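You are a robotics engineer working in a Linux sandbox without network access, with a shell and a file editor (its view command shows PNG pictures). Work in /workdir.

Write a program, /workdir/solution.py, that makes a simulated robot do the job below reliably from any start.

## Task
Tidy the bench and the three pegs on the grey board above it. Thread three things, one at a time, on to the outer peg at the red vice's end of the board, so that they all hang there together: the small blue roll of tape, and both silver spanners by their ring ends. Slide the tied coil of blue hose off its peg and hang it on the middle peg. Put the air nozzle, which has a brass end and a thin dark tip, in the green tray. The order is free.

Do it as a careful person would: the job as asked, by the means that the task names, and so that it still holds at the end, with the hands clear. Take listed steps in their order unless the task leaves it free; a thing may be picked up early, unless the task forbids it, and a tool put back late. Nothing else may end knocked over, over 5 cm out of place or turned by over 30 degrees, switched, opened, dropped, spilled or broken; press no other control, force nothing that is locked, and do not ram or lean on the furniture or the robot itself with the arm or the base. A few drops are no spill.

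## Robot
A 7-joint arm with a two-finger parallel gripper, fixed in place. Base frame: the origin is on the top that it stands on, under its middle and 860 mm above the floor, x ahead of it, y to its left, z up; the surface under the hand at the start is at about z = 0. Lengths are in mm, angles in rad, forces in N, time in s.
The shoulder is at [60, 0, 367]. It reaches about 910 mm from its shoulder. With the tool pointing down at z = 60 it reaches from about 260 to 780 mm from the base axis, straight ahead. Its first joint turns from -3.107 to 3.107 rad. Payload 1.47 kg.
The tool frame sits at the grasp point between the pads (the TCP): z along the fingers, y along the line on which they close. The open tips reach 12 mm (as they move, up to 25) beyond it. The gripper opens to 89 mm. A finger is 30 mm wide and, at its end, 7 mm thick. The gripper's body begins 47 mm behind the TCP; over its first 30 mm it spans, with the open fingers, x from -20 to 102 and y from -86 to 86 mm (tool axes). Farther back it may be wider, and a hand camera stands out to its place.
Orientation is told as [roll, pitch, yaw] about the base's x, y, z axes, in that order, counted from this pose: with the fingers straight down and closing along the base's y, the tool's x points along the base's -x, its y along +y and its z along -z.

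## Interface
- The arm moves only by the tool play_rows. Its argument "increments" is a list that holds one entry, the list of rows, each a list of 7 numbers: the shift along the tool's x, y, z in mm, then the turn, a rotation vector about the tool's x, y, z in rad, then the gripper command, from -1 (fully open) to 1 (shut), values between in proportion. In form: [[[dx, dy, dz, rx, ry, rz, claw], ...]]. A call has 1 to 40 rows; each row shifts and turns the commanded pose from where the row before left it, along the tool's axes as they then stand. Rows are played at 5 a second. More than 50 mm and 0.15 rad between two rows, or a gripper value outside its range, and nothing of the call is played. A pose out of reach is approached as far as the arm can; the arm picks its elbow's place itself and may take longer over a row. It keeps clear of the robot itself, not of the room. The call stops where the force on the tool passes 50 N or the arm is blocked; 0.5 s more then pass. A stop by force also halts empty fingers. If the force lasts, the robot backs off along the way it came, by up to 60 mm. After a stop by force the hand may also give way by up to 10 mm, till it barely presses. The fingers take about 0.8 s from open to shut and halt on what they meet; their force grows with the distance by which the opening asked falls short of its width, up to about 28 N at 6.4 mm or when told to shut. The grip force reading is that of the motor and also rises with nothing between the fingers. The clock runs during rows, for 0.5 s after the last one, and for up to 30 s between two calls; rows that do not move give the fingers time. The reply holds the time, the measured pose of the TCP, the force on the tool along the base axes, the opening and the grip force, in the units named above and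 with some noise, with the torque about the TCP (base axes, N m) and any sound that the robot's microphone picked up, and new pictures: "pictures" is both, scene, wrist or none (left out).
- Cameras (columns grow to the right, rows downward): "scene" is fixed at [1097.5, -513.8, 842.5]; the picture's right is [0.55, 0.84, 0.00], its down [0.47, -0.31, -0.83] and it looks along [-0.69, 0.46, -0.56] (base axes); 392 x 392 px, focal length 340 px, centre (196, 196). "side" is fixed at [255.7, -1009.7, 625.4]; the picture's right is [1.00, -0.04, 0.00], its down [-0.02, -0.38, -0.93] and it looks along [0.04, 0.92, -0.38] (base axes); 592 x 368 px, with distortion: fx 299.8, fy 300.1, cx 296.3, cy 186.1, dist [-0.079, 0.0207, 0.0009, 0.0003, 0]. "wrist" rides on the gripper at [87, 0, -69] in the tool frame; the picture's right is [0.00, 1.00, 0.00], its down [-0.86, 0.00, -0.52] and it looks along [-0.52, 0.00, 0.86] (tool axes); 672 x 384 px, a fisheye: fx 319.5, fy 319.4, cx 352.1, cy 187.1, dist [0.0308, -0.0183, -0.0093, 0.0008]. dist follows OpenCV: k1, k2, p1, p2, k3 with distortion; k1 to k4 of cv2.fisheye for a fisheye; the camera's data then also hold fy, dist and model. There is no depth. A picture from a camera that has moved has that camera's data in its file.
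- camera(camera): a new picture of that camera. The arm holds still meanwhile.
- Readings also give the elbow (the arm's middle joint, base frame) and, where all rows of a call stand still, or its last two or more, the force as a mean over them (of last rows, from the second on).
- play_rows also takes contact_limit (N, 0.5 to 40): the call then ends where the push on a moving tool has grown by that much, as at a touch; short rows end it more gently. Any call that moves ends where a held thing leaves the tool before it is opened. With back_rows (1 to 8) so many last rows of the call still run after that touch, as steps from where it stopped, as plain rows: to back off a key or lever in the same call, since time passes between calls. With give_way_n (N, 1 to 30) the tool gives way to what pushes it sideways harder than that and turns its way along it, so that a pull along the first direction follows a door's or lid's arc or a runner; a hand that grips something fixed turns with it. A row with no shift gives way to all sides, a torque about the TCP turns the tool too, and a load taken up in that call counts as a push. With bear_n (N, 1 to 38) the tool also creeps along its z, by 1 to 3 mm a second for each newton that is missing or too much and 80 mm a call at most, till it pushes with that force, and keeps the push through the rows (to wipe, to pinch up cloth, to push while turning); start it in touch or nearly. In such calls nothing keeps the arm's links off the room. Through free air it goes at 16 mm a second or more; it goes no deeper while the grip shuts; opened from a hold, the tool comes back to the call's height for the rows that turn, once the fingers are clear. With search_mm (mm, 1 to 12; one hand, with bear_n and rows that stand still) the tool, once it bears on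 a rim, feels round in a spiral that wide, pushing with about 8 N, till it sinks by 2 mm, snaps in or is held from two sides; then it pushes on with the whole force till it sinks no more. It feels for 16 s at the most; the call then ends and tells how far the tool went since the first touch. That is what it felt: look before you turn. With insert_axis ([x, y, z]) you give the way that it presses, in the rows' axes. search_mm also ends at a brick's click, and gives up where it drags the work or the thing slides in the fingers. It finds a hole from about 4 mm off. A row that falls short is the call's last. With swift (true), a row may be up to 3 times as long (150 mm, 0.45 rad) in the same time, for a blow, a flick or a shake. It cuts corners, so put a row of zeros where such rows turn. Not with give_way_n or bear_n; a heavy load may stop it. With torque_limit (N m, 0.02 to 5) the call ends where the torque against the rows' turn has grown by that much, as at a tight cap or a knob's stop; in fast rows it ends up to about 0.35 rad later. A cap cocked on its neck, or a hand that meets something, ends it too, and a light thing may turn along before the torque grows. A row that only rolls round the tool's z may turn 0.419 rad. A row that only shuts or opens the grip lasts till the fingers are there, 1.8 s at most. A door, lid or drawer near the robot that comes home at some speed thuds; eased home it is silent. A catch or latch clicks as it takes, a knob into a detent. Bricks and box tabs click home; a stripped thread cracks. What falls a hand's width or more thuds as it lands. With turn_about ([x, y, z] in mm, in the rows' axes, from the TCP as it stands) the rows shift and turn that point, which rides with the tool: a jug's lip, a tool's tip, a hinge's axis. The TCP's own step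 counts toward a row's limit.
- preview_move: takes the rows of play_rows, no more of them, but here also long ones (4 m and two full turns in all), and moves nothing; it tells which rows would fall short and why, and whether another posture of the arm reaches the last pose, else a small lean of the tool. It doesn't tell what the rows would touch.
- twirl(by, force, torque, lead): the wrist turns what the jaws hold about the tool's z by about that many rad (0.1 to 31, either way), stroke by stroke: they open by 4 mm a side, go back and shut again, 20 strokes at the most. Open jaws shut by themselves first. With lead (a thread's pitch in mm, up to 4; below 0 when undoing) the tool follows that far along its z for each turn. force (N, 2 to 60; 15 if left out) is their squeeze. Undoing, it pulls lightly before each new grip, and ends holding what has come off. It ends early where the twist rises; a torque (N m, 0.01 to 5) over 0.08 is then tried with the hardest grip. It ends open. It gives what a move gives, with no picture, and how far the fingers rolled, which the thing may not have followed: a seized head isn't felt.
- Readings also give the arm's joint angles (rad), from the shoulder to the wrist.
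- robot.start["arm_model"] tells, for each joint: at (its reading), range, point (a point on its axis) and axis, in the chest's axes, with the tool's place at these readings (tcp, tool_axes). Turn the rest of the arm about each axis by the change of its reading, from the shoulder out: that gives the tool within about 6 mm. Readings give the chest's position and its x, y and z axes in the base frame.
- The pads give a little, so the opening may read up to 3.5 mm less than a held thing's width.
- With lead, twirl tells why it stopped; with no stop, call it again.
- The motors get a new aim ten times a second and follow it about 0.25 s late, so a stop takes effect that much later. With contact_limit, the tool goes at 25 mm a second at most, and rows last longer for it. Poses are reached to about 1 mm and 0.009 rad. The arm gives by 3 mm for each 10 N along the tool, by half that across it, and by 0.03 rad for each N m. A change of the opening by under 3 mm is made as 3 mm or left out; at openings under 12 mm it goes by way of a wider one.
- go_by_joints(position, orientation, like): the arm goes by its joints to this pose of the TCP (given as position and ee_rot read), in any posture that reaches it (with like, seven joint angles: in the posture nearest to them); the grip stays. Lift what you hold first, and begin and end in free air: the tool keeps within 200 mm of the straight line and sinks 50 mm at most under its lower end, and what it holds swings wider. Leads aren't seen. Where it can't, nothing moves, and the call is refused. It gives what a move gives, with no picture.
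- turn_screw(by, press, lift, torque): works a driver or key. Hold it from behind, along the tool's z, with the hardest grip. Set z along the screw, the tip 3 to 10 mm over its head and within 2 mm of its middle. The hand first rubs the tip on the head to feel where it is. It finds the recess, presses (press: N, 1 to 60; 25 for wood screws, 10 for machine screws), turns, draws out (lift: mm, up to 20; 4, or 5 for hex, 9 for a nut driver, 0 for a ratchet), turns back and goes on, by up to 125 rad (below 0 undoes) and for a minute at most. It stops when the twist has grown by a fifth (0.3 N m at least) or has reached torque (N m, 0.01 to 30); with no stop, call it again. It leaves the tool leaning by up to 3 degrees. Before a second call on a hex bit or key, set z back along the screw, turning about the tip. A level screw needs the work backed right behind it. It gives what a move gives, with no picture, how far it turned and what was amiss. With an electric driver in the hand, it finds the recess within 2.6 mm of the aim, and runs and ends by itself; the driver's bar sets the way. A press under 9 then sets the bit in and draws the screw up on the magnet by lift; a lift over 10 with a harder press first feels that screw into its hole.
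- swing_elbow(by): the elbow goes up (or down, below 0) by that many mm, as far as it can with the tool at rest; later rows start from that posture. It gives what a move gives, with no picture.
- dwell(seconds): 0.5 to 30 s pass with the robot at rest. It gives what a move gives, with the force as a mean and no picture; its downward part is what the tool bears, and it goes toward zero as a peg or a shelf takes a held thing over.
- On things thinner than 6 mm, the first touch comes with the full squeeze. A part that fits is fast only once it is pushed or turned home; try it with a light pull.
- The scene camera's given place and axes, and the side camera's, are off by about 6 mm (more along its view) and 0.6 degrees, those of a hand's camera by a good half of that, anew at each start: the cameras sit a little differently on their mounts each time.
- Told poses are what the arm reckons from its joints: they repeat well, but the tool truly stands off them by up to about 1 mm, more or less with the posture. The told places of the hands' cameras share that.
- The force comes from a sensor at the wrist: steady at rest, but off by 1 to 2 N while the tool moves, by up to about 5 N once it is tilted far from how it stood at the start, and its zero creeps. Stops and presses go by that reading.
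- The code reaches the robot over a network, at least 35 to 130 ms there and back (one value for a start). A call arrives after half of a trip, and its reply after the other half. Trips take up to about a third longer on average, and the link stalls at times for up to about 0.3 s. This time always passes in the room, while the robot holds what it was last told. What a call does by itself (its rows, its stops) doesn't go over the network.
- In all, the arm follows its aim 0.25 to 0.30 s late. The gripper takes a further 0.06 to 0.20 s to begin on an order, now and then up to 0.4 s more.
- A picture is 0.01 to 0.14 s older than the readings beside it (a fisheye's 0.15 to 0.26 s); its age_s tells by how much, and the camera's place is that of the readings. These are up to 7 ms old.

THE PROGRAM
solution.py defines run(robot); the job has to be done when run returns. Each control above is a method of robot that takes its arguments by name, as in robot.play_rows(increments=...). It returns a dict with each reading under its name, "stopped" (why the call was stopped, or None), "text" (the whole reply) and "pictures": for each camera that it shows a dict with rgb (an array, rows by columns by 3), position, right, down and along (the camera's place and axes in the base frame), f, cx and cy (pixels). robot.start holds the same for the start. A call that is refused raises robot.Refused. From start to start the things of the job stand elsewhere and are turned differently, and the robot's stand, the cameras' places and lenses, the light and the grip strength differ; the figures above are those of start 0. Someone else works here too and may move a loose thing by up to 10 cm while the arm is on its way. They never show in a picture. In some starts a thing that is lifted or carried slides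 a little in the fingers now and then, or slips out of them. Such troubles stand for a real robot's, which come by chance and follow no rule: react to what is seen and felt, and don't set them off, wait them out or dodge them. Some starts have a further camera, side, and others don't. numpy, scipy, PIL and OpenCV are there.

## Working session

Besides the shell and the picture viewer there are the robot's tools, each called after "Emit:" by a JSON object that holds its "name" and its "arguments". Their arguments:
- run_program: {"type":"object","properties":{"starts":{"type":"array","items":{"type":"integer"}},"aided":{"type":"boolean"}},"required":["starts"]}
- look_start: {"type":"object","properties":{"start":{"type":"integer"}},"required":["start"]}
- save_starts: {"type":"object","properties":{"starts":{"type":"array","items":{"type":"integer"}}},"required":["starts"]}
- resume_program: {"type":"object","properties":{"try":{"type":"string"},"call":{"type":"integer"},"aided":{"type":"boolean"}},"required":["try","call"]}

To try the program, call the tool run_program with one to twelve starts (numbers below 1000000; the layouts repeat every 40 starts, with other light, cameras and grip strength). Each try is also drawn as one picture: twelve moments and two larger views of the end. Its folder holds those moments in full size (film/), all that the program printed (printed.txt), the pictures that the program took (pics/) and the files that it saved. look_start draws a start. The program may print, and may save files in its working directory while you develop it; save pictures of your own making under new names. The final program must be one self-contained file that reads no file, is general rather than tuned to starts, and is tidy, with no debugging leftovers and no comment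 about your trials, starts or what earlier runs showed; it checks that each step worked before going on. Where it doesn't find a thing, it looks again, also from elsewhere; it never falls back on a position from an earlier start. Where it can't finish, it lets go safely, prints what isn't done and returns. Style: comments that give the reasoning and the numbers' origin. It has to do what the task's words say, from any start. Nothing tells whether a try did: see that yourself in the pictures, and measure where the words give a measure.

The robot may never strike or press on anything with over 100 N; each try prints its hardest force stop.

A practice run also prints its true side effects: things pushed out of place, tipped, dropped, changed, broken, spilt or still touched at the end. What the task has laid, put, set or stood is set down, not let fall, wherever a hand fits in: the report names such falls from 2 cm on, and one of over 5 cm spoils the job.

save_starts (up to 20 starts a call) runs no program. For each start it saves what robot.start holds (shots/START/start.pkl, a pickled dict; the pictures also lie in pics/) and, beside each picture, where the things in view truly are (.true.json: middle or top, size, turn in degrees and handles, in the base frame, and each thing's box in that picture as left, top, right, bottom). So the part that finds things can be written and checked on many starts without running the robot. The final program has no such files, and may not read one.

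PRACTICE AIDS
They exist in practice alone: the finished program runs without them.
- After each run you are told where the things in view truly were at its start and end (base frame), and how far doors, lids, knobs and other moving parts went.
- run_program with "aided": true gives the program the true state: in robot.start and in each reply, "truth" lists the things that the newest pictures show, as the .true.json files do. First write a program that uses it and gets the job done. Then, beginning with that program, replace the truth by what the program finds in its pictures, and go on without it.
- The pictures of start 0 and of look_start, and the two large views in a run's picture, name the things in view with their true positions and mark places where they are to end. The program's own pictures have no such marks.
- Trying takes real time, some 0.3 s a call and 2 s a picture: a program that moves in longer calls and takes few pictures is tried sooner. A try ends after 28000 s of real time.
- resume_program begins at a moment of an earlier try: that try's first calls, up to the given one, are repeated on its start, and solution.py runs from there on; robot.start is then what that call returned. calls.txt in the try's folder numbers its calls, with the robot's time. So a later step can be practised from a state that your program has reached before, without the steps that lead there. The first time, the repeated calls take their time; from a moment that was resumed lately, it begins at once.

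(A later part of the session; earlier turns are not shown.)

Emit:
{"name": "run_program", "arguments": {"starts": [219,224,226,227,228,229,230,231,232,233,234,235]}}

```text
start 219: the program ran to its end; ended at 634 s after 388 calls; force stops 0; side effects: none; picture: runs/047_start219/film.png
truly, at the start (base frame, mm): insulating tape middle [318.0, -50.0, 10.0], turned 15.0 degrees; right peg top [520.0, 580.0, 463.0], turned 0.0 degrees; spanner middle [238.0, 89.0, 4.0], turned 88.0 degrees; spanner middle [490.0, 215.0, 4.0], turned 168.0 degrees; tied hose coil middle [200.0, 582.0, 405.0], turned 0.0 degrees; middle peg top [360.0, 580.0, 463.0], turned 0.0 degrees; brass air nozzle middle [624.0, 81.0, 7.0], turned -143.0 degrees; green pass tray middle [704.0, -45.0, 15.0], turned 94.0 degrees
truly, at the end (base frame, mm): insulating tape middle [520.0, 572.0, 446.0], turned 10.0 degrees; right peg top [520.0, 580.0, 463.0], turned 0.0 degrees; spanner middle [521.0, 587.0, 380.0], turned -52.0 degrees; spanner middle [521.0, 602.0, 380.0], turned -59.0 degrees; tied hose coil middle [361.0, 593.0, 405.0], turned 0.0 degrees; middle peg top [360.0, 580.0, 463.0], turned 0.0 degrees; brass air nozzle middle [701.0, -51.0, 11.0], turned -129.0 degrees; green pass tray middle [705.0, -45.0, 15.0], turned 94.0 degrees; gauge plunger middle [390.0, 350.0, 125.0], slid to -0.0 (shut 0.0, open 40.0); throttle knob middle [160.0, 385.0, 41.0], turned to 90.0 degrees (shut -90.0, open 90.0)
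truly, parts that move: gauge plunger slides from 0 (shut) to 40 (open) mm: -0 at the start, -0 to -0 on the way, -0 at the end; hand valve lever turns from -20 (shut) to 20 (open) degrees: -20 at the start, -20 to -20 on the way, -20 at the end; vice jaw slides from 0 (shut) to 80 (open) mm: -0 at the start, -0 to -0 on the way, -0 at the end; vice screw bar turns from 0 (shut) to 200 (open) degrees: -0 at the start, -0 to -0 on the way, -0 at the end; red air valve lever turns from 90 (shut) to 0 (open) degrees: 0 at the start, 0 to 0 on the way, 0 at the end; test cylinder rod slides from 0 (shut) to 60 (open) mm: 0 at the start, 0 to 0 on the way, 0 at the end; throttle knob turns from -90 (shut) to 90 (open) degrees: 90 at the start, 90 to 90 on the way, 90 at the end; blue release sleeve slides from 0 (shut) to 5 (open) mm: -0 at the start, -0 to -0 on the way, -0 at the end
 634.1  END views 48 cpu 57

start 224: the program ran to its end; ended at 1511 s after 745 calls; force stops 0; side effects: none; picture: runs/047_start224/film.png
truly, at the start (base frame, mm): insulating tape middle [196.0, -340.0, 10.0], turned -137.0 degrees; right peg top [742.0, 78.0, 463.0], turned -45.0 degrees; spanner middle [186.0, -125.0, 4.0], turned 32.0 degrees; spanner middle [437.0, -199.0, 4.0], turned -90.0 degrees; tied hose coil middle [518.0, 306.0, 405.0], turned -45.0 degrees; middle peg top [629.0, 191.0, 463.0], turned -45.0 degrees; brass air nozzle middle [771.0, -105.0, 7.0], turned 34.0 degrees; green pass tray middle [424.0, -459.0, 15.0], turned -3.0 degrees
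truly, at the end (base frame, mm): insulating tape middle [737.0, 73.0, 446.0], turned 139.0 degrees; right peg top [742.0, 78.0, 463.0], turned -45.0 degrees; spanner middle [747.0, 82.0, 380.0], turned -100.0 degrees; spanner middle [758.0, 93.0, 380.0], turned -97.0 degrees; tied hose coil middle [635.0, 198.0, 405.0], turned -45.0 degrees; middle peg top [629.0, 191.0, 463.0], turned -45.0 degrees; brass air nozzle middle [425.0, -460.0, 11.0], turned 39.0 degrees; green pass tray middle [424.0, -459.0, 15.0], turned -3.0 degrees; gauge plunger middle [488.0, 7.0, 125.0], slid to -0.0 (shut 0.0, open 40.0); throttle knob middle [350.0, 195.0, 41.0], turned to 90.0 degrees (shut -90.0, open 90.0)
truly, parts that move: gauge plunger slides from 0 (shut) to 40 (open) mm: -0 at the start, -0 to -0 on the way, -0 at the end; hand valve lever turns from -20 (shut) to 20 (open) degrees: -20 at the start, -20 to -20 on the way, -20 at the end; vice jaw slides from 0 (shut) to 80 (open) mm: -0 at the start, -0 to -0 on the way, -0 at the end; red air valve lever turns from 90 (shut) to 0 (open) degrees: 0 at the start, 0 to 0 on the way, 0 at the end; test cylinder rod slides from 0 (shut) to 60 (open) mm: 0 at the start, 0 to 0 on the way, 0 at the end; throttle knob turns from -90 (shut) to 90 (open) degrees: 90 at the start, 90 to 90 on the way, 90 at the end; vice screw bar turns from 0 (shut) to 200 (open) degrees: -0 at the start, -0 to -0 on the way, -0 at the end
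 544.6   ! take(nozzle ) Failed('the nozzle cannot be gripped as it has to be')
 798.0    ! push(nozzle Way(4.5 cr3.5 end=[ 645.7 -152.3   41.2] z=[ 35. -14. -93.] x67 n=4 DRAG[-64.2  28. ])) Failed('the arm fell short of its aim')
1510.8  END views 86 cpu 225

start 226: the program ran to its end; ended at 2932 s after 1284 calls; force stops 0; side effects: none; picture: runs/047_start226/film.png
truly, at the start (base frame, mm): insulating tape middle [211.0, -93.0, 10.0], turned -162.0 degrees; right peg top [742.0, 78.0, 463.0], turned -45.0 degrees; spanner middle [250.0, -23.0, 4.0], turned -45.0 degrees; spanner middle [429.0, -143.0, 4.0], turned 120.0 degrees; tied hose coil middle [518.0, 306.0, 405.0], turned -45.0 degrees; middle peg top [629.0, 191.0, 463.0], turned -45.0 degrees; brass air nozzle middle [355.0, -180.0, 7.0], turned -62.0 degrees; green pass tray middle [133.0, -206.0, 15.0], turned -7.0 degrees
truly, at the end (base frame, mm): insulating tape middle [746.0, 81.0, 446.0], turned -46.0 degrees; right peg top [742.0, 78.0, 463.0], turned -45.0 degrees; spanner middle [732.0, 66.0, 381.0], turned -104.0 degrees; spanner middle [757.0, 91.0, 380.0], turned -98.0 degrees; tied hose coil middle [648.0, 211.0, 405.0], turned -54.0 degrees; middle peg top [629.0, 191.0, 463.0], turned -45.0 degrees; brass air nozzle middle [134.0, -205.0, 11.0], turned 35.0 degrees; green pass tray middle [133.0, -206.0, 15.0], turned -7.0 degrees; gauge plunger middle [488.0, 7.0, 125.0], slid to -0.0 (shut 0.0, open 40.0); throttle knob middle [350.0, 194.0, 41.0], turned to 90.0 degrees (shut -90.0, open 90.0); test cylinder rod middle [392.0, 259.0, 40.0], slid to 0.0 (shut 0.0, open 60.0)
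truly, parts that move: gauge plunger slides from 0 (shut) to 40 (open) mm: -0 at the start, -0 to -0 on the way, -0 at the end; hand valve lever turns from -20 (shut) to 20 (open) degrees: -20 at the start, -20 to -20 on the way, -20 at the end; vice jaw slides from 0 (shut) to 80 (open) mm: -0 at the start, -0 to -0 on the way, -0 at the end; red air valve lever turns from 90 (shut) to 0 (open) degrees: 0 at the start, 0 to 0 on the way, 0 at the end; test cylinder rod slides from 0 (shut) to 60 (open) mm: 0 at the start, 0 to 0 on the way, 0 at the end; throttle knob turns from -90 (shut) to 90 (open) degrees: 90 at the start, 90 to 90 on the way, 90 at the end; vice screw bar turns from 0 (shut) to 200 (open) degrees: -0 at the start, -0 to -0 on the way, -0 at the end
rs stand 0 mm apart, so they have not got the spanner')
2051.6    ! push(spanner Way(8.6 cr0.9 end=[627.2 112.1  26.7] z=[ 68. -19. -71.] x-15 n=4 RAKE[-72.1  20.8])) Failed('the fingers came down on something by the spanner')
2105.0   ! take(spanner ) Failed('the fingers stand 0 mm apart, so they have not got the spanner')
2380.3   ! take(spanner ) Failed('the spanner cannot be gripped as it has to be')
2655.1   ! take(spanner ) Failed('the spanner cannot be gripped as it has to be')
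2689.5   ! take(spanner ) Failed('stopped in row 5: the held thing left the tool; the commanded pose is now the measured one')
2754.5   ! take(spanner ) Failed('stopped in row 5: the held thing left the tool; the commanded pose is now the measured one')
2815.2   ! take(spanner ) Failed('stopped in row 9: the held thing left the tool; the commanded pose is now the measured one')
2931.8  END views 155 cpu 520

start 227: the program ran to its end; ended at 855 s after 514 calls; force stops 0; side effects: none; picture: runs/047_start227/film.png
truly, at the start (base frame, mm): insulating tape middle [281.0, 177.0, 10.0], turned 144.0 degrees; right peg top [502.0, -318.0, 463.0], turned -135.0 degrees; spanner middle [431.0, 205.0, 4.0], turned 88.0 degrees; spanner middle [310.0, -10.0, 4.0], turned 92.0 degrees; tied hose coil middle [730.0, -94.0, 405.0], turned -135.0 degrees; middle peg top [615.0, -205.0, 463.0], turned -135.0 degrees; brass air nozzle middle [431.0, -185.0, 7.0], turned 5.0 degrees; green pass tray middle [189.0, 88.0, 15.0], turned -46.0 degrees
truly, at the end (base frame, mm): insulating tape middle [496.0, -313.0, 446.0], turned 45.0 degrees; right peg top [502.0, -318.0, 463.0], turned -135.0 degrees; spanner middle [507.0, -324.0, 380.0], turned 163.0 degrees; spanner middle [516.0, -334.0, 380.0], turned 168.0 degrees; tied hose coil middle [625.0, -214.0, 405.0], turned -135.0 degrees; middle peg top [615.0, -205.0, 463.0], turned -135.0 degrees; brass air nozzle middle [197.0, 90.0, 11.0], turned 177.0 degrees; green pass tray middle [189.0, 88.0, 15.0], turned -46.0 degrees; gauge plunger middle [431.0, -64.0, 125.0], slid to -0.0 (shut 0.0, open 40.0); vice jaw middle [219.0, -446.0, 70.0], slid to -0.0 (shut 0.0, open 80.0)
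truly, parts that move: gauge plunger slides from 0 (shut) to 40 (open) mm: -0 at the start, -0 to -0 on the way, -0 at the end; hand valve lever turns from -20 (shut) to 20 (open) degrees: -20 at the start, -20 to -20 on the way, -20 at the end; vice jaw slides from 0 (shut) to 80 (open) mm: -0 at the start, -0 to -0 on the way, -0 at the end; throttle knob turns from -90 (shut) to 90 (open) degrees: 90 at the start, 90 to 90 on the way, 90 at the end; test cylinder rod slides from 0 (shut) to 60 (open) mm: 0 at the start, 0 to 0 on the way, 0 at the end; blue release sleeve slides from 0 (shut) to 5 (open) mm: -0 at the start, -0 to -0 on the way, -0 at the end; red air valve lever turns from 90 (shut) to 0 (open) degrees: 0 at the start, 0 to 0 on the way, 0 at the end; vice screw bar turns from 0 (shut) to 200 (open) degrees: -0 at the start, -0 to -0 on the way, -0 at the end
 855.0  END views 52 cpu 102

start 228: the program ran to its end; ended at 707 s after 403 calls; force stops 0; side effects: none; picture: runs/047_start228/film.png
truly, at the start (base frame, mm): insulating tape middle [297.0, 19.0, 10.0], turned 126.0 degrees; right peg top [420.0, 580.0, 463.0], turned 0.0 degrees; spanner middle [173.0, 162.0, 4.0], turned 82.0 degrees; spanner middle [471.0, 96.0, 4.0], turned 6.0 degrees; tied hose coil middle [100.0, 582.0, 405.0], turned 0.0 degrees; middle peg top [260.0, 580.0, 463.0], turned 0.0 degrees; brass air nozzle middle [354.0, 468.0, 7.0], turned -3.0 degrees; green pass tray middle [536.0, -64.0, 15.0], turned -128.0 degrees
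truly, at the end (base frame, mm): insulating tape middle [420.0, 571.0, 446.0], turned 179.0 degrees; right peg top [420.0, 580.0, 463.0], turned 0.0 degrees; spanner middle [421.0, 588.0, 380.0], turned -53.0 degrees; spanner middle [420.0, 602.0, 380.0], turned -81.0 degrees; tied hose coil middle [260.0, 585.0, 405.0], turned -2.0 degrees; middle peg top [260.0, 580.0, 463.0], turned 0.0 degrees; brass air nozzle middle [540.0, -73.0, 11.0], turned -87.0 degrees; green pass tray middle [537.0, -64.0, 15.0], turned -128.0 degrees; gauge plunger middle [290.0, 350.0, 125.0], slid to -0.0 (shut 0.0, open 40.0); vice jaw middle [710.0, 470.0, 70.0], slid to -0.0 (shut 0.0, open 80.0); vice screw bar middle [785.0, 470.0, 46.0], turned to -0.0 degrees (shut 0.0, open 200.0)
truly, parts that move: gauge plunger slides from 0 (shut) to 40 (open) mm: -0 at the start, -0 to -0 on the way, -0 at the end; hand valve lever turns from -20 (shut) to 20 (open) degrees: -20 at the start, -20 to -20 on the way, -20 at the end; vice jaw slides from 0 (shut) to 80 (open) mm: -0 at the start, -0 to -0 on the way, -0 at the end; throttle knob turns from -90 (shut) to 90 (open) degrees: 90 at the start, 90 to 90 on the way, 90 at the end; test cylinder rod slides from 0 (shut) to 60 (open) mm: 0 at the start, 0 to 0 on the way, 0 at the end; red air valve lever turns from 90 (shut) to 0 (open) degrees: 0 at the start, 0 to 0 on the way, 0 at the end; vice screw bar turns from 0 (shut) to 200 (open) degrees: -0 at the start, -0 to -0 on the way, -0 at the end; blue release sleeve slides from 0 (shut) to 5 (open) mm: -0 at the start, -0 to -0 on the way, -0 at the end
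 706.5  END views 53 cpu 67

start 229: the program ran to its end; ended at 1180 s after 603 calls; force stops 0; side effects: none; picture: runs/047_start229/film.png
truly, at the start (base frame, mm): insulating tape middle [338.0, -63.0, 10.0], turned -148.0 degrees; right peg top [570.0, 580.0, 463.0], turned 0.0 degrees; spanner middle [325.0, 76.0, 4.0], turned -121.0 degrees; spanner middle [512.0, 164.0, 4.0], turned 155.0 degrees; tied hose coil middle [250.0, 582.0, 405.0], turned 0.0 degrees; middle peg top [410.0, 580.0, 463.0], turned 0.0 degrees; brass air nozzle middle [811.0, 301.0, 7.0], turned -33.0 degrees; green pass tray middle [602.0, -56.0, 15.0], turned 27.0 degrees
truly, at the end (base frame, mm): insulating tape middle [570.0, 577.0, 449.0], turned 167.0 degrees; right peg top [570.0, 580.0, 463.0], turned 0.0 degrees; spanner middle [571.0, 601.0, 380.0], turned -63.0 degrees; spanner middle [571.0, 591.0, 380.0], turned 35.0 degrees; tied hose coil middle [411.0, 591.0, 405.0], turned 0.0 degrees; middle peg top [410.0, 580.0, 463.0], turned 0.0 degrees; brass air nozzle middle [604.0, -58.0, 11.0], turned -111.0 degrees; green pass tray middle [603.0, -56.0, 15.0], turned 27.0 degrees; pliers middle [-199.0, -58.0, 8.0], turned 0.0 degrees; parts scale tare button middle [-395.0, -96.0, 19.0], slid to -0.0 (shut 0.0, open 2.0)
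truly, parts that move: gauge plunger slides from 0 (shut) to 40 (open) mm: -0 at the start, -0 to -0 on the way, -0 at the end; hand valve lever turns from -20 (shut) to 20 (open) degrees: -20 at the start, -20 to -20 on the way, -20 at the end; vice jaw slides from 0 (shut) to 80 (open) mm: -0 at the start, -0 to -0 on the way, -0 at the end; vice screw bar turns from 0 (shut) to 200 (open) degrees: -0 at the start, -0 to -0 on the way, -0 at the end; red air valve lever turns from 90 (shut) to 0 (open) degrees: 0 at the start, 0 to 0 on the way, 0 at the end; test cylinder rod slides from 0 (shut) to 60 (open) mm: 0 at the start, 0 to 0 on the way, 0 at the end; throttle knob turns from -90 (shut) to 90 (open) degrees: 90 at the start, 90 to 90 on the way, 90 at the end; blue release sleeve slides from 0 (shut) to 5 (open) mm: -0 at the start, -0 to -0 on the way, -0 at the end
 338.8   ! take(spanner ) Failed('stopped in row 13: the held thing left the tool; the commanded pose is now the measured one')
1179.6   ! take(spanner ) Missing('no spanner is to be seen on the bench')
1179.6  ! hang(spanner 2) Missing('no spanner is to be seen on the bench')
Not done: both spanners on the peg (no spanner is to be seen on the bench)
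1179.6  END views 89 cpu 307

start 230: the program ran to its end; ended at 697 s after 404 calls; force stops 0; side effects: none; picture: runs/047_start230/film.png
truly, at the start (base frame, mm): insulating tape middle [388.0, 13.0, 10.0], turned 75.0 degrees; right peg top [470.0, 580.0, 463.0], turned 0.0 degrees; spanner middle [305.0, 108.0, 4.0], turned -167.0 degrees; spanner middle [542.0, 114.0, 4.0], turned -35.0 degrees; tied hose coil middle [150.0, 582.0, 405.0], turned 0.0 degrees; middle peg top [310.0, 580.0, 463.0], turned 0.0 degrees; brass air nozzle middle [340.0, 244.0, 7.0], turned 85.0 degrees; green pass tray middle [527.0, -89.0, 15.0], turned -72.0 degrees
truly, at the end (base frame, mm): insulating tape middle [470.0, 574.0, 446.0], turned 178.0 degrees; right peg top [470.0, 580.0, 463.0], turned 0.0 degrees; spanner middle [471.0, 588.0, 380.0], turned -59.0 degrees; spanner middle [471.0, 597.0, 380.0], turned -59.0 degrees; tied hose coil middle [309.0, 589.0, 405.0], turned 1.0 degrees; middle peg top [310.0, 580.0, 463.0], turned 0.0 degrees; brass air nozzle middle [533.0, -90.0, 11.0], turned 66.0 degrees; green pass tray middle [527.0, -89.0, 15.0], turned -72.0 degrees; gauge plunger middle [340.0, 350.0, 125.0], slid to -0.0 (shut 0.0, open 40.0); vice jaw middle [760.0, 470.0, 70.0], slid to -0.0 (shut 0.0, open 80.0); vice screw bar middle [835.0, 470.0, 46.0], turned to -0.0 degrees (shut 0.0, open 200.0)
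truly, parts that move: gauge plunger slides from 0 (shut) to 40 (open) mm: -0 at the start, -0 to -0 on the way, -0 at the end; hand valve lever turns from -20 (shut) to 20 (open) degrees: -20 at the start, -20 to -20 on the way, -20 at the end; vice jaw slides from 0 (shut) to 80 (open) mm: -0 at the start, -0 to -0 on the way, -0 at the end; red air valve lever turns from 90 (shut) to 0 (open) degrees: 0 at the start, 0 to 0 on the way, 0 at the end; test cylinder rod slides from 0 (shut) to 60 (open) mm: 0 at the start, 0 to 0 on the way, 0 at the end; throttle knob turns from -90 (shut) to 90 (open) degrees: 90 at the start, 90 to 90 on the way, 90 at the end; vice screw bar turns from 0 (shut) to 200 (open) degrees: -0 at the start, -0 to -0 on the way, -0 at the end
 326.5   ! thread(52.50) Failed('the spanner has slipped out of the fingers')
 697.4  END views 53 cpu 83

start 231: the program ran to its end; ended at 650 s after 389 calls; force stops 0; side effects: none; picture: runs/047_start231/film.png
truly, at the start (base frame, mm): insulating tape middle [305.0, -322.0, 10.0], turned -25.0 degrees; right peg top [778.0, 43.0, 463.0], turned -45.0 degrees; spanner middle [215.0, -79.0, 4.0], turned 49.0 degrees; spanner middle [456.0, -213.0, 4.0], turned -9.0 degrees; tied hose coil middle [553.0, 271.0, 405.0], turned -45.0 degrees; middle peg top [665.0, 156.0, 463.0], turned -45.0 degrees; brass air nozzle middle [596.0, -165.0, 7.0], turned -93.0 degrees; green pass tray middle [382.0, -426.0, 15.0], turned 119.0 degrees
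truly, at the end (base frame, mm): insulating tape middle [773.0, 37.0, 446.0], turned -45.0 degrees; right peg top [778.0, 43.0, 463.0], turned -45.0 degrees; spanner middle [783.0, 47.0, 380.0], turned -101.0 degrees; spanner middle [796.0, 59.0, 380.0], turned -13.0 degrees; tied hose coil middle [671.0, 163.0, 405.0], turned -45.0 degrees; middle peg top [665.0, 156.0, 463.0], turned -45.0 degrees; brass air nozzle middle [385.0, -435.0, 11.0], turned -105.0 degrees; green pass tray middle [382.0, -426.0, 15.0], turned 119.0 degrees; gauge plunger middle [523.0, -28.0, 125.0], slid to -0.0 (shut 0.0, open 40.0); throttle knob middle [385.0, 159.0, 41.0], turned to 90.0 degrees (shut -90.0, open 90.0)
truly, parts that move: gauge plunger slides from 0 (shut) to 40 (open) mm: -0 at the start, -0 to -0 on the way, -0 at the end; throttle knob turns from -90 (shut) to 90 (open) degrees: 90 at the start, 90 to 90 on the way, 90 at the end; hand valve lever turns from -20 (shut) to 20 (open) degrees: -20 at the start, -20 to -20 on the way, -20 at the end; test cylinder rod slides from 0 (shut) to 60 (open) mm: 0 at the start, 0 to 0 on the way, 0 at the end; vice jaw slides from 0 (shut) to 80 (open) mm: -0 at the start, -0 to -0 on the way, -0 at the end; red air valve lever turns from 90 (shut) to 0 (open) degrees: 0 at the start, 0 to 0 on the way, 0 at the end; vice screw bar turns from 0 (shut) to 200 (open) degrees: -0 at the start, -0 to -0 on the way, -0 at the end
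 650.0  END views 48 cpu 63

start 232: the program ran to its end; ended at 635 s after 398 calls; force stops 0; side effects: none; picture: runs/047_start232/film.png
truly, at the start (base frame, mm): insulating tape middle [337.0, -67.0, 10.0], turned -126.0 degrees; right peg top [470.0, 580.0, 463.0], turned 0.0 degrees; spanner middle [219.0, 145.0, 4.0], turned 27.0 degrees; spanner middle [469.0, 156.0, 4.0], turned 50.0 degrees; tied hose coil middle [150.0, 582.0, 405.0], turned 0.0 degrees; middle peg top [310.0, 580.0, 463.0], turned 0.0 degrees; brass air nozzle middle [564.0, 320.0, 7.0], turned 78.0 degrees; green pass tray middle [508.0, -15.0, 15.0], turned -39.0 degrees
truly, at the end (base frame, mm): insulating tape middle [470.0, 573.0, 446.0], turned -1.0 degrees; right peg top [470.0, 580.0, 463.0], turned 0.0 degrees; spanner middle [471.0, 588.0, 380.0], turned -47.0 degrees; spanner middle [471.0, 602.0, 380.0], turned -58.0 degrees; tied hose coil middle [309.0, 593.0, 405.0], turned 0.0 degrees; middle peg top [310.0, 580.0, 463.0], turned 0.0 degrees; brass air nozzle middle [511.0, -16.0, 11.0], turned 99.0 degrees; green pass tray middle [509.0, -15.0, 15.0], turned -39.0 degrees; gauge plunger middle [340.0, 350.0, 125.0], slid to -0.0 (shut 0.0, open 40.0); throttle knob middle [110.0, 385.0, 41.0], turned to 90.0 degrees (shut -90.0, open 90.0)
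truly, parts that move: gauge plunger slides from 0 (shut) to 40 (open) mm: -0 at the start, -0 to -0 on the way, -0 at the end; hand valve lever turns from -20 (shut) to 20 (open) degrees: -20 at the start, -20 to -20 on the way, -20 at the end; vice jaw slides from 0 (shut) to 80 (open) mm: -0 at the start, -0 to -0 on the way, -0 at the end; red air valve lever turns from 90 (shut) to 0 (open) degrees: 0 at the start, 0 to 0 on the way, 0 at the end; test cylinder rod slides from 0 (shut) to 60 (open) mm: 0 at the start, 0 to 0 on the way, 0 at the end; throttle knob turns from -90 (shut) to 90 (open) degrees: 90 at the start, 90 to 90 on the way, 90 at the end; blue release sleeve slides from 0 (shut) to 5 (open) mm: -0 at the start, -0 to -0 on the way, -0 at the end; vice screw bar turns from 0 (shut) to 200 (open) degrees: -0 at the start, -0 to -0 on the way, -0 at the end
 634.8  END views 48 cpu 61

start 233: the program ran to its end; ended at 617 s after 368 calls; force stops 0; side effects: none; picture: runs/047_start233/film.png
truly, at the start (base frame, mm): insulating tape middle [375.0, -12.0, 10.0], turned 134.0 degrees; right peg top [470.0, 580.0, 463.0], turned 0.0 degrees; spanner middle [267.0, 57.0, 4.0], turned -98.0 degrees; spanner middle [561.0, 165.0, 4.0], turned 46.0 degrees; tied hose coil middle [150.0, 582.0, 405.0], turned 0.0 degrees; middle peg top [310.0, 580.0, 463.0], turned 0.0 degrees; brass air nozzle middle [512.0, 351.0, 7.0], turned -14.0 degrees; green pass tray middle [572.0, -30.0, 15.0], turned -26.0 degrees; gauge plunger middle [340.0, 350.0, 125.0], slid to -0.0 (shut 0.0, open 40.0)
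truly, at the end (base frame, mm): insulating tape middle [470.0, 573.0, 446.0], turned -180.0 degrees; right peg top [470.0, 580.0, 463.0], turned 0.0 degrees; spanner middle [471.0, 601.0, 380.0], turned -63.0 degrees; spanner middle [471.0, 587.0, 380.0], turned -56.0 degrees; tied hose coil middle [309.0, 591.0, 405.0], turned 1.0 degrees; middle peg top [310.0, 580.0, 463.0], turned 0.0 degrees; brass air nozzle middle [579.0, -37.0, 11.0], turned -71.0 degrees; green pass tray middle [572.0, -30.0, 15.0], turned -26.0 degrees; gauge plunger middle [340.0, 350.0, 125.0], slid to -0.0 (shut 0.0, open 40.0); throttle knob middle [110.0, 385.0, 41.0], turned to 90.0 degrees (shut -90.0, open 90.0)
truly, parts that move: gauge plunger slides from 0 (shut) to 40 (open) mm: -0 at the start, -0 to -0 on the way, -0 at the end; hand valve lever turns from -20 (shut) to 20 (open) degrees: -20 at the start, -20 to -20 on the way, -20 at the end; vice jaw slides from 0 (shut) to 80 (open) mm: -0 at the start, -0 to -0 on the way, -0 at the end; red air valve lever turns from 90 (shut) to 0 (open) degrees: 0 at the start, 0 to 0 on the way, 0 at the end; test cylinder rod slides from 0 (shut) to 60 (open) mm: 0 at the start, 0 to 0 on the way, 0 at the end; throttle knob turns from -90 (shut) to 90 (open) degrees: 90 at the start, 90 to 90 on the way, 90 at the end; vice screw bar turns from 0 (shut) to 200 (open) degrees: -0 at the start, -0 to -0 on the way, -0 at the end
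 616.9  END views 48 cpu 56

start 234: the program ran to its end; ended at 1765 s after 884 calls; force stops 0; side effects: brass nozzle on the floor; spanner on the floor; picture: runs/047_start234/film.png
truly, at the start (base frame, mm): insulating tape middle [327.0, -131.0, 10.0], turned -149.0 degrees; right peg top [672.0, 149.0, 463.0], turned -45.0 degrees; spanner middle [169.0, 77.0, 4.0], turned 158.0 degrees; spanner middle [428.0, -109.0, 4.0], turned -45.0 degrees; tied hose coil middle [447.0, 377.0, 405.0], turned -45.0 degrees; middle peg top [559.0, 262.0, 463.0], turned -45.0 degrees; brass air nozzle middle [542.0, 213.0, 7.0], turned 150.0 degrees; green pass tray middle [260.0, -372.0, 15.0], turned 87.0 degrees
truly, at the end (base frame, mm): insulating tape middle [674.0, 153.0, 449.0], turned 132.0 degrees; right peg top [672.0, 149.0, 463.0], turned -45.0 degrees; spanner middle [684.0, 160.0, 380.0], turned -39.0 degrees; spanner middle [963.0, 753.0, -856.0], turned -91.0 degrees; tied hose coil middle [562.0, 266.0, 405.0], turned -45.0 degrees; middle peg top [559.0, 262.0, 463.0], turned -45.0 degrees; brass air nozzle middle [485.0, 785.0, -853.0], turned 0.0 degrees; green pass tray middle [260.0, -372.0, 15.0], turned 87.0 degrees; gauge plunger middle [417.0, 78.0, 125.0], slid to -0.0 (shut 0.0, open 40.0); blue rag middle [561.0, -279.0, 3.0], its own corners [[485.0, -286.0, 1.0], [487.0, -291.0, 3.0], [489.0, -289.0, 5.0], [488.0, -284.0, 6.0]], 27% lying open; vice jaw middle [799.0, -134.0, 70.0], slid to -0.0 (shut 0.0, open 80.0); steel setting disc middle [308.0, 96.0, 5.0], turned -45.0 degrees; vice screw bar middle [852.0, -187.0, 46.0], turned to -0.0 degrees (shut 0.0, open 200.0)
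truly, parts that move: gauge plunger slides from 0 (shut) to 40 (open) mm: -0 at the start, -0 to -0 on the way, -0 at the end; hand valve lever turns from -20 (shut) to 20 (open) degrees: -20 at the start, -20 to -20 on the way, -20 at the end; vice jaw slides from 0 (shut) to 80 (open) mm: -0 at the start, -0 to -0 on the way, -0 at the end; vice screw bar turns from 0 (shut) to 200 (open) degrees: -0 at the start, -0 to -0 on the way, -0 at the end; red air valve lever turns from 90 (shut) to 0 (open) degrees: 0 at the start, 0 to 0 on the way, 0 at the end; test cylinder rod slides from 0 (shut) to 60 (open) mm: 0 at the start, 0 to 0 on the way, 0 at the end; throttle knob turns from -90 (shut) to 90 (open) degrees: 90 at the start, 90 to 90 on the way, 90 at the end; blue release sleeve slides from 0 (shut) to 5 (open) mm: -0 at the start, -0 to -0 on the way, -0 at the end
d('the fingers stand 0 mm apart, so they have not got the spanner')
 867.6   ! thread(52.50) Failed('the spanner has slipped out of the fingers')
1033.8   ! thread(39.50) Failed('the spanner has slipped out of the fingers')
1336.1    ! begin() Failed('the arm has no way there')
1560.8   ! take(spanner ) Missing('no spanner is to be seen on the bench')
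1560.8  ! hang(spanner 2) Missing('no spanner is to be seen on the bench')
1711.0   ! take(nozzle ) Missing('no nozzle is to be seen on the bench')
1711.0  ! tidy_nozzle() Missing('no nozzle is to be seen on the bench')
1764.5   ! take(spanner ) Missing('no spanner is to be seen on the bench')
1764.5  ! hang(spanner 2) Missing('no spanner is to be seen on the bench')
Not done: the nozzle in the tray (no nozzle is to be seen on the bench)
Not done: both spanners on the peg (no spanner is to be seen on the bench)
1764.5  END views 133 cpu 622

start 235: the program ran to its end; ended at 690 s after 404 calls; force stops 0; side effects: none; picture: runs/047_start235/film.png
truly, at the start (base frame, mm): insulating tape middle [399.0, -90.0, 10.0], turned 10.0 degrees; right peg top [570.0, 580.0, 463.0], turned 0.0 degrees; spanner middle [295.0, 33.0, 4.0], turned 135.0 degrees; spanner middle [539.0, 149.0, 4.0], turned -47.0 degrees; tied hose coil middle [250.0, 582.0, 405.0], turned 0.0 degrees; middle peg top [410.0, 580.0, 463.0], turned 0.0 degrees; brass air nozzle middle [635.0, 388.0, 7.0], turned -173.0 degrees; green pass tray middle [529.0, -94.0, 15.0], turned 14.0 degrees
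truly, at the end (base frame, mm): insulating tape middle [570.0, 572.0, 446.0], turned 4.0 degrees; right peg top [570.0, 580.0, 463.0], turned 0.0 degrees; spanner middle [571.0, 598.0, 380.0], turned -60.0 degrees; spanner middle [571.0, 588.0, 380.0], turned -59.0 degrees; tied hose coil middle [410.0, 594.0, 405.0], turned -2.0 degrees; middle peg top [410.0, 580.0, 463.0], turned 0.0 degrees; brass air nozzle middle [535.0, -90.0, 11.0], turned 57.0 degrees; green pass tray middle [530.0, -94.0, 15.0], turned 14.0 degrees; gauge plunger middle [440.0, 350.0, 125.0], slid to -0.0 (shut 0.0, open 40.0); throttle knob middle [210.0, 385.0, 41.0], turned to 90.0 degrees (shut -90.0, open 90.0); test cylinder rod middle [194.0, 460.0, 40.0], slid to 0.0 (shut 0.0, open 60.0)
truly, parts that move: red air valve lever turns from 90 (shut) to 0 (open) degrees: 0 at the start, 0 to 0 on the way, 0 at the end; gauge plunger slides from 0 (shut) to 40 (open) mm: -0 at the start, -0 to -0 on the way, -0 at the end; hand valve lever turns from -20 (shut) to 20 (open) degrees: -20 at the start, -20 to -20 on the way, -20 at the end; vice jaw slides from 0 (shut) to 80 (open) mm: -0 at the start, -0 to -0 on the way, -0 at the end; vice screw bar turns from 0 (shut) to 200 (open) degrees: -0 at the start, -0 to -0 on the way, -0 at the end; test cylinder rod slides from 0 (shut) to 60 (open) mm: 0 at the start, 0 to 0 on the way, 0 at the end; throttle knob turns from -90 (shut) to 90 (open) degrees: 90 at the start, 90 to 90 on the way, 90 at the end
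 293.8   ! take(spanner ) Failed('stopped in row 9: the held thing left the tool; the commanded pose is now the measured one')
 392.3   ! thread(52.50) Failed('the spanner has slipped out of the fingers')
 690.4  END views 56 cpu 92
```

```bash
cd /workdir; grep -v "spot\|carry dq\|fit_ring" runs/047_start234/log.txt | sed -n '9,95p' | cut -c1-215
```

```text
 129.5   look_at_coil() = 1 
 129.5  > survey()
 194.8  seen {'spanner': ['0.91 [ 425.  -107.5]/134', '0.82 [169.3  79.3]/-22'], 'tape': ['0.87 [ 326.4 -130.2]/0'], 'nozzle': ['0.71 [542.1 216. ]/-28'], 'tray': ['0.89 [ 260.4 -371.3]/88']} vice (np.float64(25728.
 194.8  > tidy_nozzle()
 194.8   > take(nozzle )
 212.6    begin() = Way(6.2 cr0.4 end=[570.1 193.2  27.3] z=[-57.  62. -54.] x132 n=3) 
 233.5     stop: stopped in row 8: the force on the tool changed by as much as was aske F [-0.2 -0.2  1.1] at [570.4 188.8  25.4]
 233.5    settle([[569.2 189.   27.3]/130] 1.91) = -0.03 
 241.1    grip nozzle True w 14.4 f 22.0 moved [-0.5 -0.4 -0.8] [-0. -0. -1.]
 244.8    stop: stopped in row 16: the held thing left the tool; the commanded pose is F [-0.9 -0.5  0.1] at [550.  89. 268.]
 244.8   ! take(nozzle ) Failed('stopped in row 16: the held thing left the tool; the commanded pose is now the measured one')
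 244.8  ! tidy_nozzle() Failed('stopped in row 16: the held thing left the tool; the commanded pose is now the measured one')
 244.8  > recover()
 279.3   round [549.9  89.1 267.8] {'spanner': ['0.92 [ 427.8 -109.3]/136', '0.82 [169.3  79.3]/-22'], 'tape': ['0.87 [ 326.6 -132.8]/0'], 'nozzle': [], 'tray': ['0.89 [ 260.4 -371.3]/88']}
 279.3  > tidy_nozzle()
 279.3   > take(nozzle )
 309.4    round [549.9  89.1 267.8] {'spanner': ['0.92 [ 427.7 -109. ]/136', '0.82 [166.9  77.9]/-24'], 'tape': ['0.88 [ 326.6 -132.6]/0'], 'nozzle': [], 'tray': ['0.89 [ 260.4 -371.3]/88']}
 309.4    > survey( 0.00)
 431.0    seen {'spanner': ['0.92 [ 427.7 -109. ]/136', '0.82 [169.   79.1]/-23'], 'tape': ['0.88 [ 326.6 -132.6]/0'], 'nozzle': [], 'tray': ['0.89 [ 260.4 -371.3]/88']} vice (np.float64(32192.0), array([ 803.4, -13
 458.6    SWING from [1.33, 0.58, 1.4, 1.1, 1.92, -0.64, -2.52] to [1.8, -0.49, -0.8, 1.33, -0.09, 0.12, -0.76] got [1.44, 0.27, 0.8, 1.18, 1.33, -0.42, -1.99] [-100.5  643.2  823.4]
 458.6    SWING from [1.44, 0.27, 0.8, 1.18, 1.33, -0.42, -1.99] to [1.92, -0.65, -1.28, 1.19, 0.44, 0.29, -1.55] got [1.44, 0.27, 0.8, 1.18, 1.33, -0.42, -1.99] [-100.5  643.2  823.4]
 458.6    SWING from [1.44, 0.27, 0.8, 1.18, 1.33, -0.42, -1.99] to [1.76, -0.53, -0.86, 1.09, 0.43, 0.25, -1.68] got [1.44, 0.27, 0.8, 1.18, 1.33, -0.42, -1.99] [-100.5  643.2  823.4]
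 458.6    SWING from [1.44, 0.27, 0.8, 1.18, 1.33, -0.42, -1.99] to [1.21, -0.73, -0.4, 1.67, 0.32, -0.69, -1.75] got [1.44, 0.27, 0.8, 1.18, 1.33, -0.42, -1.99] [-100.5  643.2  823.4]
 458.6    SWING from [1.44, 0.27, 0.8, 1.18, 1.33, -0.42, -1.99] to [1.17, -0.22, 0.26, 1.17, 0.98, 0.07, -2.14] got [1.44, 0.27, 0.8, 1.18, 1.33, -0.42, -1.99] [-100.5  643.2  823.4]
 458.6    SWING from [1.44, 0.27, 0.8, 1.18, 1.33, -0.42, -1.99] to [1.4, -0.91, -0.87, 1.78, 0.12, 0.37, -1.41] got [1.44, 0.27, 0.8, 1.18, 1.33, -0.42, -1.99] [-100.5  643.2  823.4]
 458.6    SWING from [1.44, 0.27, 0.8, 1.18, 1.33, -0.42, -1.99] to [1.19, -0.35, 0.19, 1.47, 1.02, -0.57, -2.63] got [1.44, 0.27, 0.8, 1.18, 1.33, -0.42, -1.99] [-100.5  643.2  823.4]
 458.6    SWING from [1.44, 0.27, 0.8, 1.18, 1.33, -0.42, -1.99] to [1.24, -0.52, -0.24, 1.41, 0.12, -0.19, -0.88] got [1.44, 0.27, 0.8, 1.18, 1.33, -0.42, -1.99] [-100.5  643.2  823.4]
 458.6    SWING from [1.44, 0.27, 0.8, 1.18, 1.33, -0.42, -1.99] to [1.32, -0.45, -0.13, 1.52, 0.7, -0.18, -1.73] got [1.44, 0.27, 0.8, 1.18, 1.33, -0.42, -1.99] [-100.5  643.2  823.4]
 458.6    SWING from [1.44, 0.27, 0.8, 1.18, 1.33, -0.42, -1.99] to [0.94, -0.52, 0.26, 1.6, 0.58, -0.83, -1.68] got [1.44, 0.27, 0.8, 1.18, 1.33, -0.42, -1.99] [-100.5  643.2  823.4]
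 458.6    round [853.7  59.9   0. ] {'spanner': ['0.92 [ 427.7 -109. ]/136', '0.82 [169.   79.1]/-23'], 'tape': ['0.88 [ 326.6 -132.6]/0'], 'nozzle': ['0.40 [853.7  59.9]/-43'], 'tray': ['0.89 [ 260.4 -371.3]/88']}
 477.7    ! begin() Failed('the arm has no way there')
 477.7   ! take(nozzle ) Failed('the arm has no way there')
 477.7  ! tidy_nozzle() Failed('the arm has no way there')
 477.7  > tidy_nozzle()
 477.7   > take(nozzle )
 477.7    SWING from [1.45, 0.28, 0.79, 1.16, 1.36, -0.43, -2.03] to [0.74, -0.76, 0.09, 1.84, 1.1, 0.57, -1.76] got [1.45, 0.28, 0.79, 1.16, 1.36, -0.43, -2.03] [-102.9  643.2  824.1]
 477.7    SWING from [1.45, 0.28, 0.79, 1.16, 1.36, -0.43, -2.03] to [0.78, -0.89, -0.52, 1.32, 0.23, 0.51, -0.55] got [1.45, 0.28, 0.79, 1.16, 1.36, -0.43, -2.03] [-102.9  643.2  824.1]
 477.7    SWING from [1.45, 0.28, 0.79, 1.16, 1.36, -0.43, -2.03] to [0.81, -0.32, 0.41, 0.92, 0.71, 0.14, -1.93] got [1.45, 0.28, 0.79, 1.16, 1.36, -0.43, -2.03] [-102.9  643.2  824.1]
 477.7    SWING from [1.45, 0.28, 0.79, 1.16, 1.36, -0.43, -2.03] to [1.22, -0.32, -0.02, 1.31, 0.79, 0.33, -1.77] got [1.45, 0.28, 0.79, 1.16, 1.36, -0.43, -2.03] [-102.9  643.2  824.1]
 489.2    SWING from [1.39, 0.4, 0.94, 1.33, 1.41, -0.01, -2.17] to [1.36, -0.82, -0.48, 1.6, 0.27, 0.36, -1.6] got [1.29, 0.17, 0.77, 1.39, 1.14, 0.04, -2.05] [-155.8  647.5  780. ]
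 492.0    SWING from [1.29, 0.17, 0.77, 1.39, 1.14, 0.04, -2.05] to [1.04, -0.43, 0.27, 1.37, 0.72, 0.13, -0.63] got [1.23, 0.05, 0.68, 1.38, 1.07, 0.06, -1.78] [-87.3 622.8 847.9]
 492.0    SWING from [1.23, 0.05, 0.68, 1.38, 1.07, 0.06, -1.78] to [0.72, -0.48, 0.17, 0.56, 1.93, -0.14, -2.2] got [1.23, 0.05, 0.68, 1.38, 1.07, 0.06, -1.78] [-87.3 622.8 847.9]
 492.0    SWING from [1.23, 0.05, 0.68, 1.38, 1.07, 0.06, -1.78] to [0.71, -0.64, 0.2, 1.24, 0.43, 0.1, -1.08] got [1.23, 0.05, 0.68, 1.38, 1.07, 0.06, -1.78] [-87.3 622.8 847.9]
 525.6    round [549.9  89.1 267.8] {'spanner': ['0.95 [ 427.3 -107.9]/136', '0.82 [169.   79.1]/-23'], 'tape': ['0.88 [ 327.3 -131.6]/0'], 'nozzle': [], 'tray': ['0.89 [ 260.4 -371.3]/88']}
 525.6    > survey( 0.38)
 688.4    seen {'spanner': ['0.95 [ 427.3 -107.9]/136', '0.82 [169.   79.1]/-23'], 'tape': ['0.88 [ 327.3 -131.6]/0'], 'nozzle': [], 'tray': ['0.90 [ 260.5 -369.6]/87']} vice (np.float64(32192.0), array([ 803.4, -13
 688.4   ! take(nozzle ) Missing('no nozzle is to be seen on the bench')
 688.4  ! tidy_nozzle() Missing('no nozzle is to be seen on the bench')
 688.4  > hang(spanner 1)
 688.4   > choose_peg()
 688.4   > take(spanner )
 715.8    begin() = Way(0.0 cr0.0 end=[413.  -93.9  26.3] z=[   0.    0. -100.] x136 n=3) 
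 735.0     stop: stopped in row 2: the force on the tool changed by as much as was aske F [ 0.3 -0.2  0.6] at [414.4 -93.9  34. ]
 735.0    settle([[413.1 -94.9  26.3]/135] 1.53) = 9.27 
 738.3   ! take(spanner ) Failed('the fingers stand 0 mm apart, so they have not got the spanner')
 738.3  ! hang(spanner 1) Failed('the fingers stand 0 mm apart, so they have not got the spanner')
 738.3  > recover()
 752.3  > hang(spanner 1)
 752.3   > take(spanner )
 795.1    round [ 427.3 -109.1    0. ] {'spanner': ['0.93 [ 474.4 -131.7]/135', '0.86 [167.8  78.1]/-22'], 'tape': ['0.89 [ 326.4 -131.3]/0'], 'nozzle': [], 'tray': ['0.90 [ 260.5 -369.6]/87']}
 816.3    begin() = Way(0.4 cr0.0 end=[ 449.5 -107.    26.3] z=[   0.    0. -100.] x135 n=3) 
 836.6     stop: stopped in row 8: the force on the tool changed by as much as was aske F [0.1 0.4 1. ] at [ 450.1 -108.7   25.3]
 836.6    settle([[ 449.7 -108.1   26.3]/135] 0.97) = 0.00 
 843.2    grip spanner True w 13.2 f 22.7 moved [ 1.6 -0.4  0. ] [0. 0. 0.]
 846.9   > thread(52.50)
 857.6    begin() = Way(0.0 cr0.0 end=[672.1 149.4 418.7] z=[71. 71. -0.] x144 n=12 back190/14) 
 858.4    grip spanner True w 13.2 f 22.8 moved [0.7 1.4 0.6] [ 0. -1.  0.]
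 867.6    stop: stopped in row 1: the held thing left the tool; the commanded pose is  F [ 0.5 -0.9  0.6] at [619.7  97.5 429.8]
 867.6   ! thread(52.50) Failed('the spanner has slipped out of the fingers')
 867.6  ! hang(spanner 1) Failed('the spanner has slipped out of the fingers')
 867.6  > recover()
 903.9   round [619.6  97.7 429.7] {'spanner': ['0.86 [167.8  78.1]/-22'], 'tape': ['0.89 [ 326.4 -131.3]/0'], 'nozzle': [], 'tray': ['0.90 [ 260.5 -369.6]/87']}
 903.9  > hang(spanner 1)
 918.7   spanners_hanging() = 1 
 918.7   tape_hanging() = 0 
 940.1   spanners_hanging() = 1 
 940.1   tape_hanging() = 0 
 940.1  > hang(spanner 2)
 940.1   > take(spanner )
 963.2    begin() = Way(1.8 cr0.0 end=[200.8  64.5  29.3] z=[-24.  10. -97.] x-22 n=5) 
 989.5     stop: stopped in row 8: the force on the tool changed by as much as was aske F [0.1 0.8 1.5] at [201.5  65.   27.8]
 989.5    settle([[277.2  60.4  54.4]/-23 [207.2  61.3  54.4]/-23 [201.   64.   29.3]/-23] 1.51) = 0.03 
 999.3    grip spanner True w 12.8 f 22.8 moved [ 1.7  0.4 -0.5] [0. 0. 0.]
1003.6   > thread(39.50)
1024.9    begin() = Way(0.0 cr0.0 end=[660.2 138.6 419.2] z=[ 68.  68. -26.] x45 n=12 back190/14) 
1025.7    grip spanner True w 12.8 f 22.6 moved [-5.2  0.   2.6] [ 0. -2.  0.]
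1033.8    stop: stopped in row 1: the held thing left the tool; the commanded pose is  F [0.2 0.  0.4] at [620.6  97.4 438.3]
```

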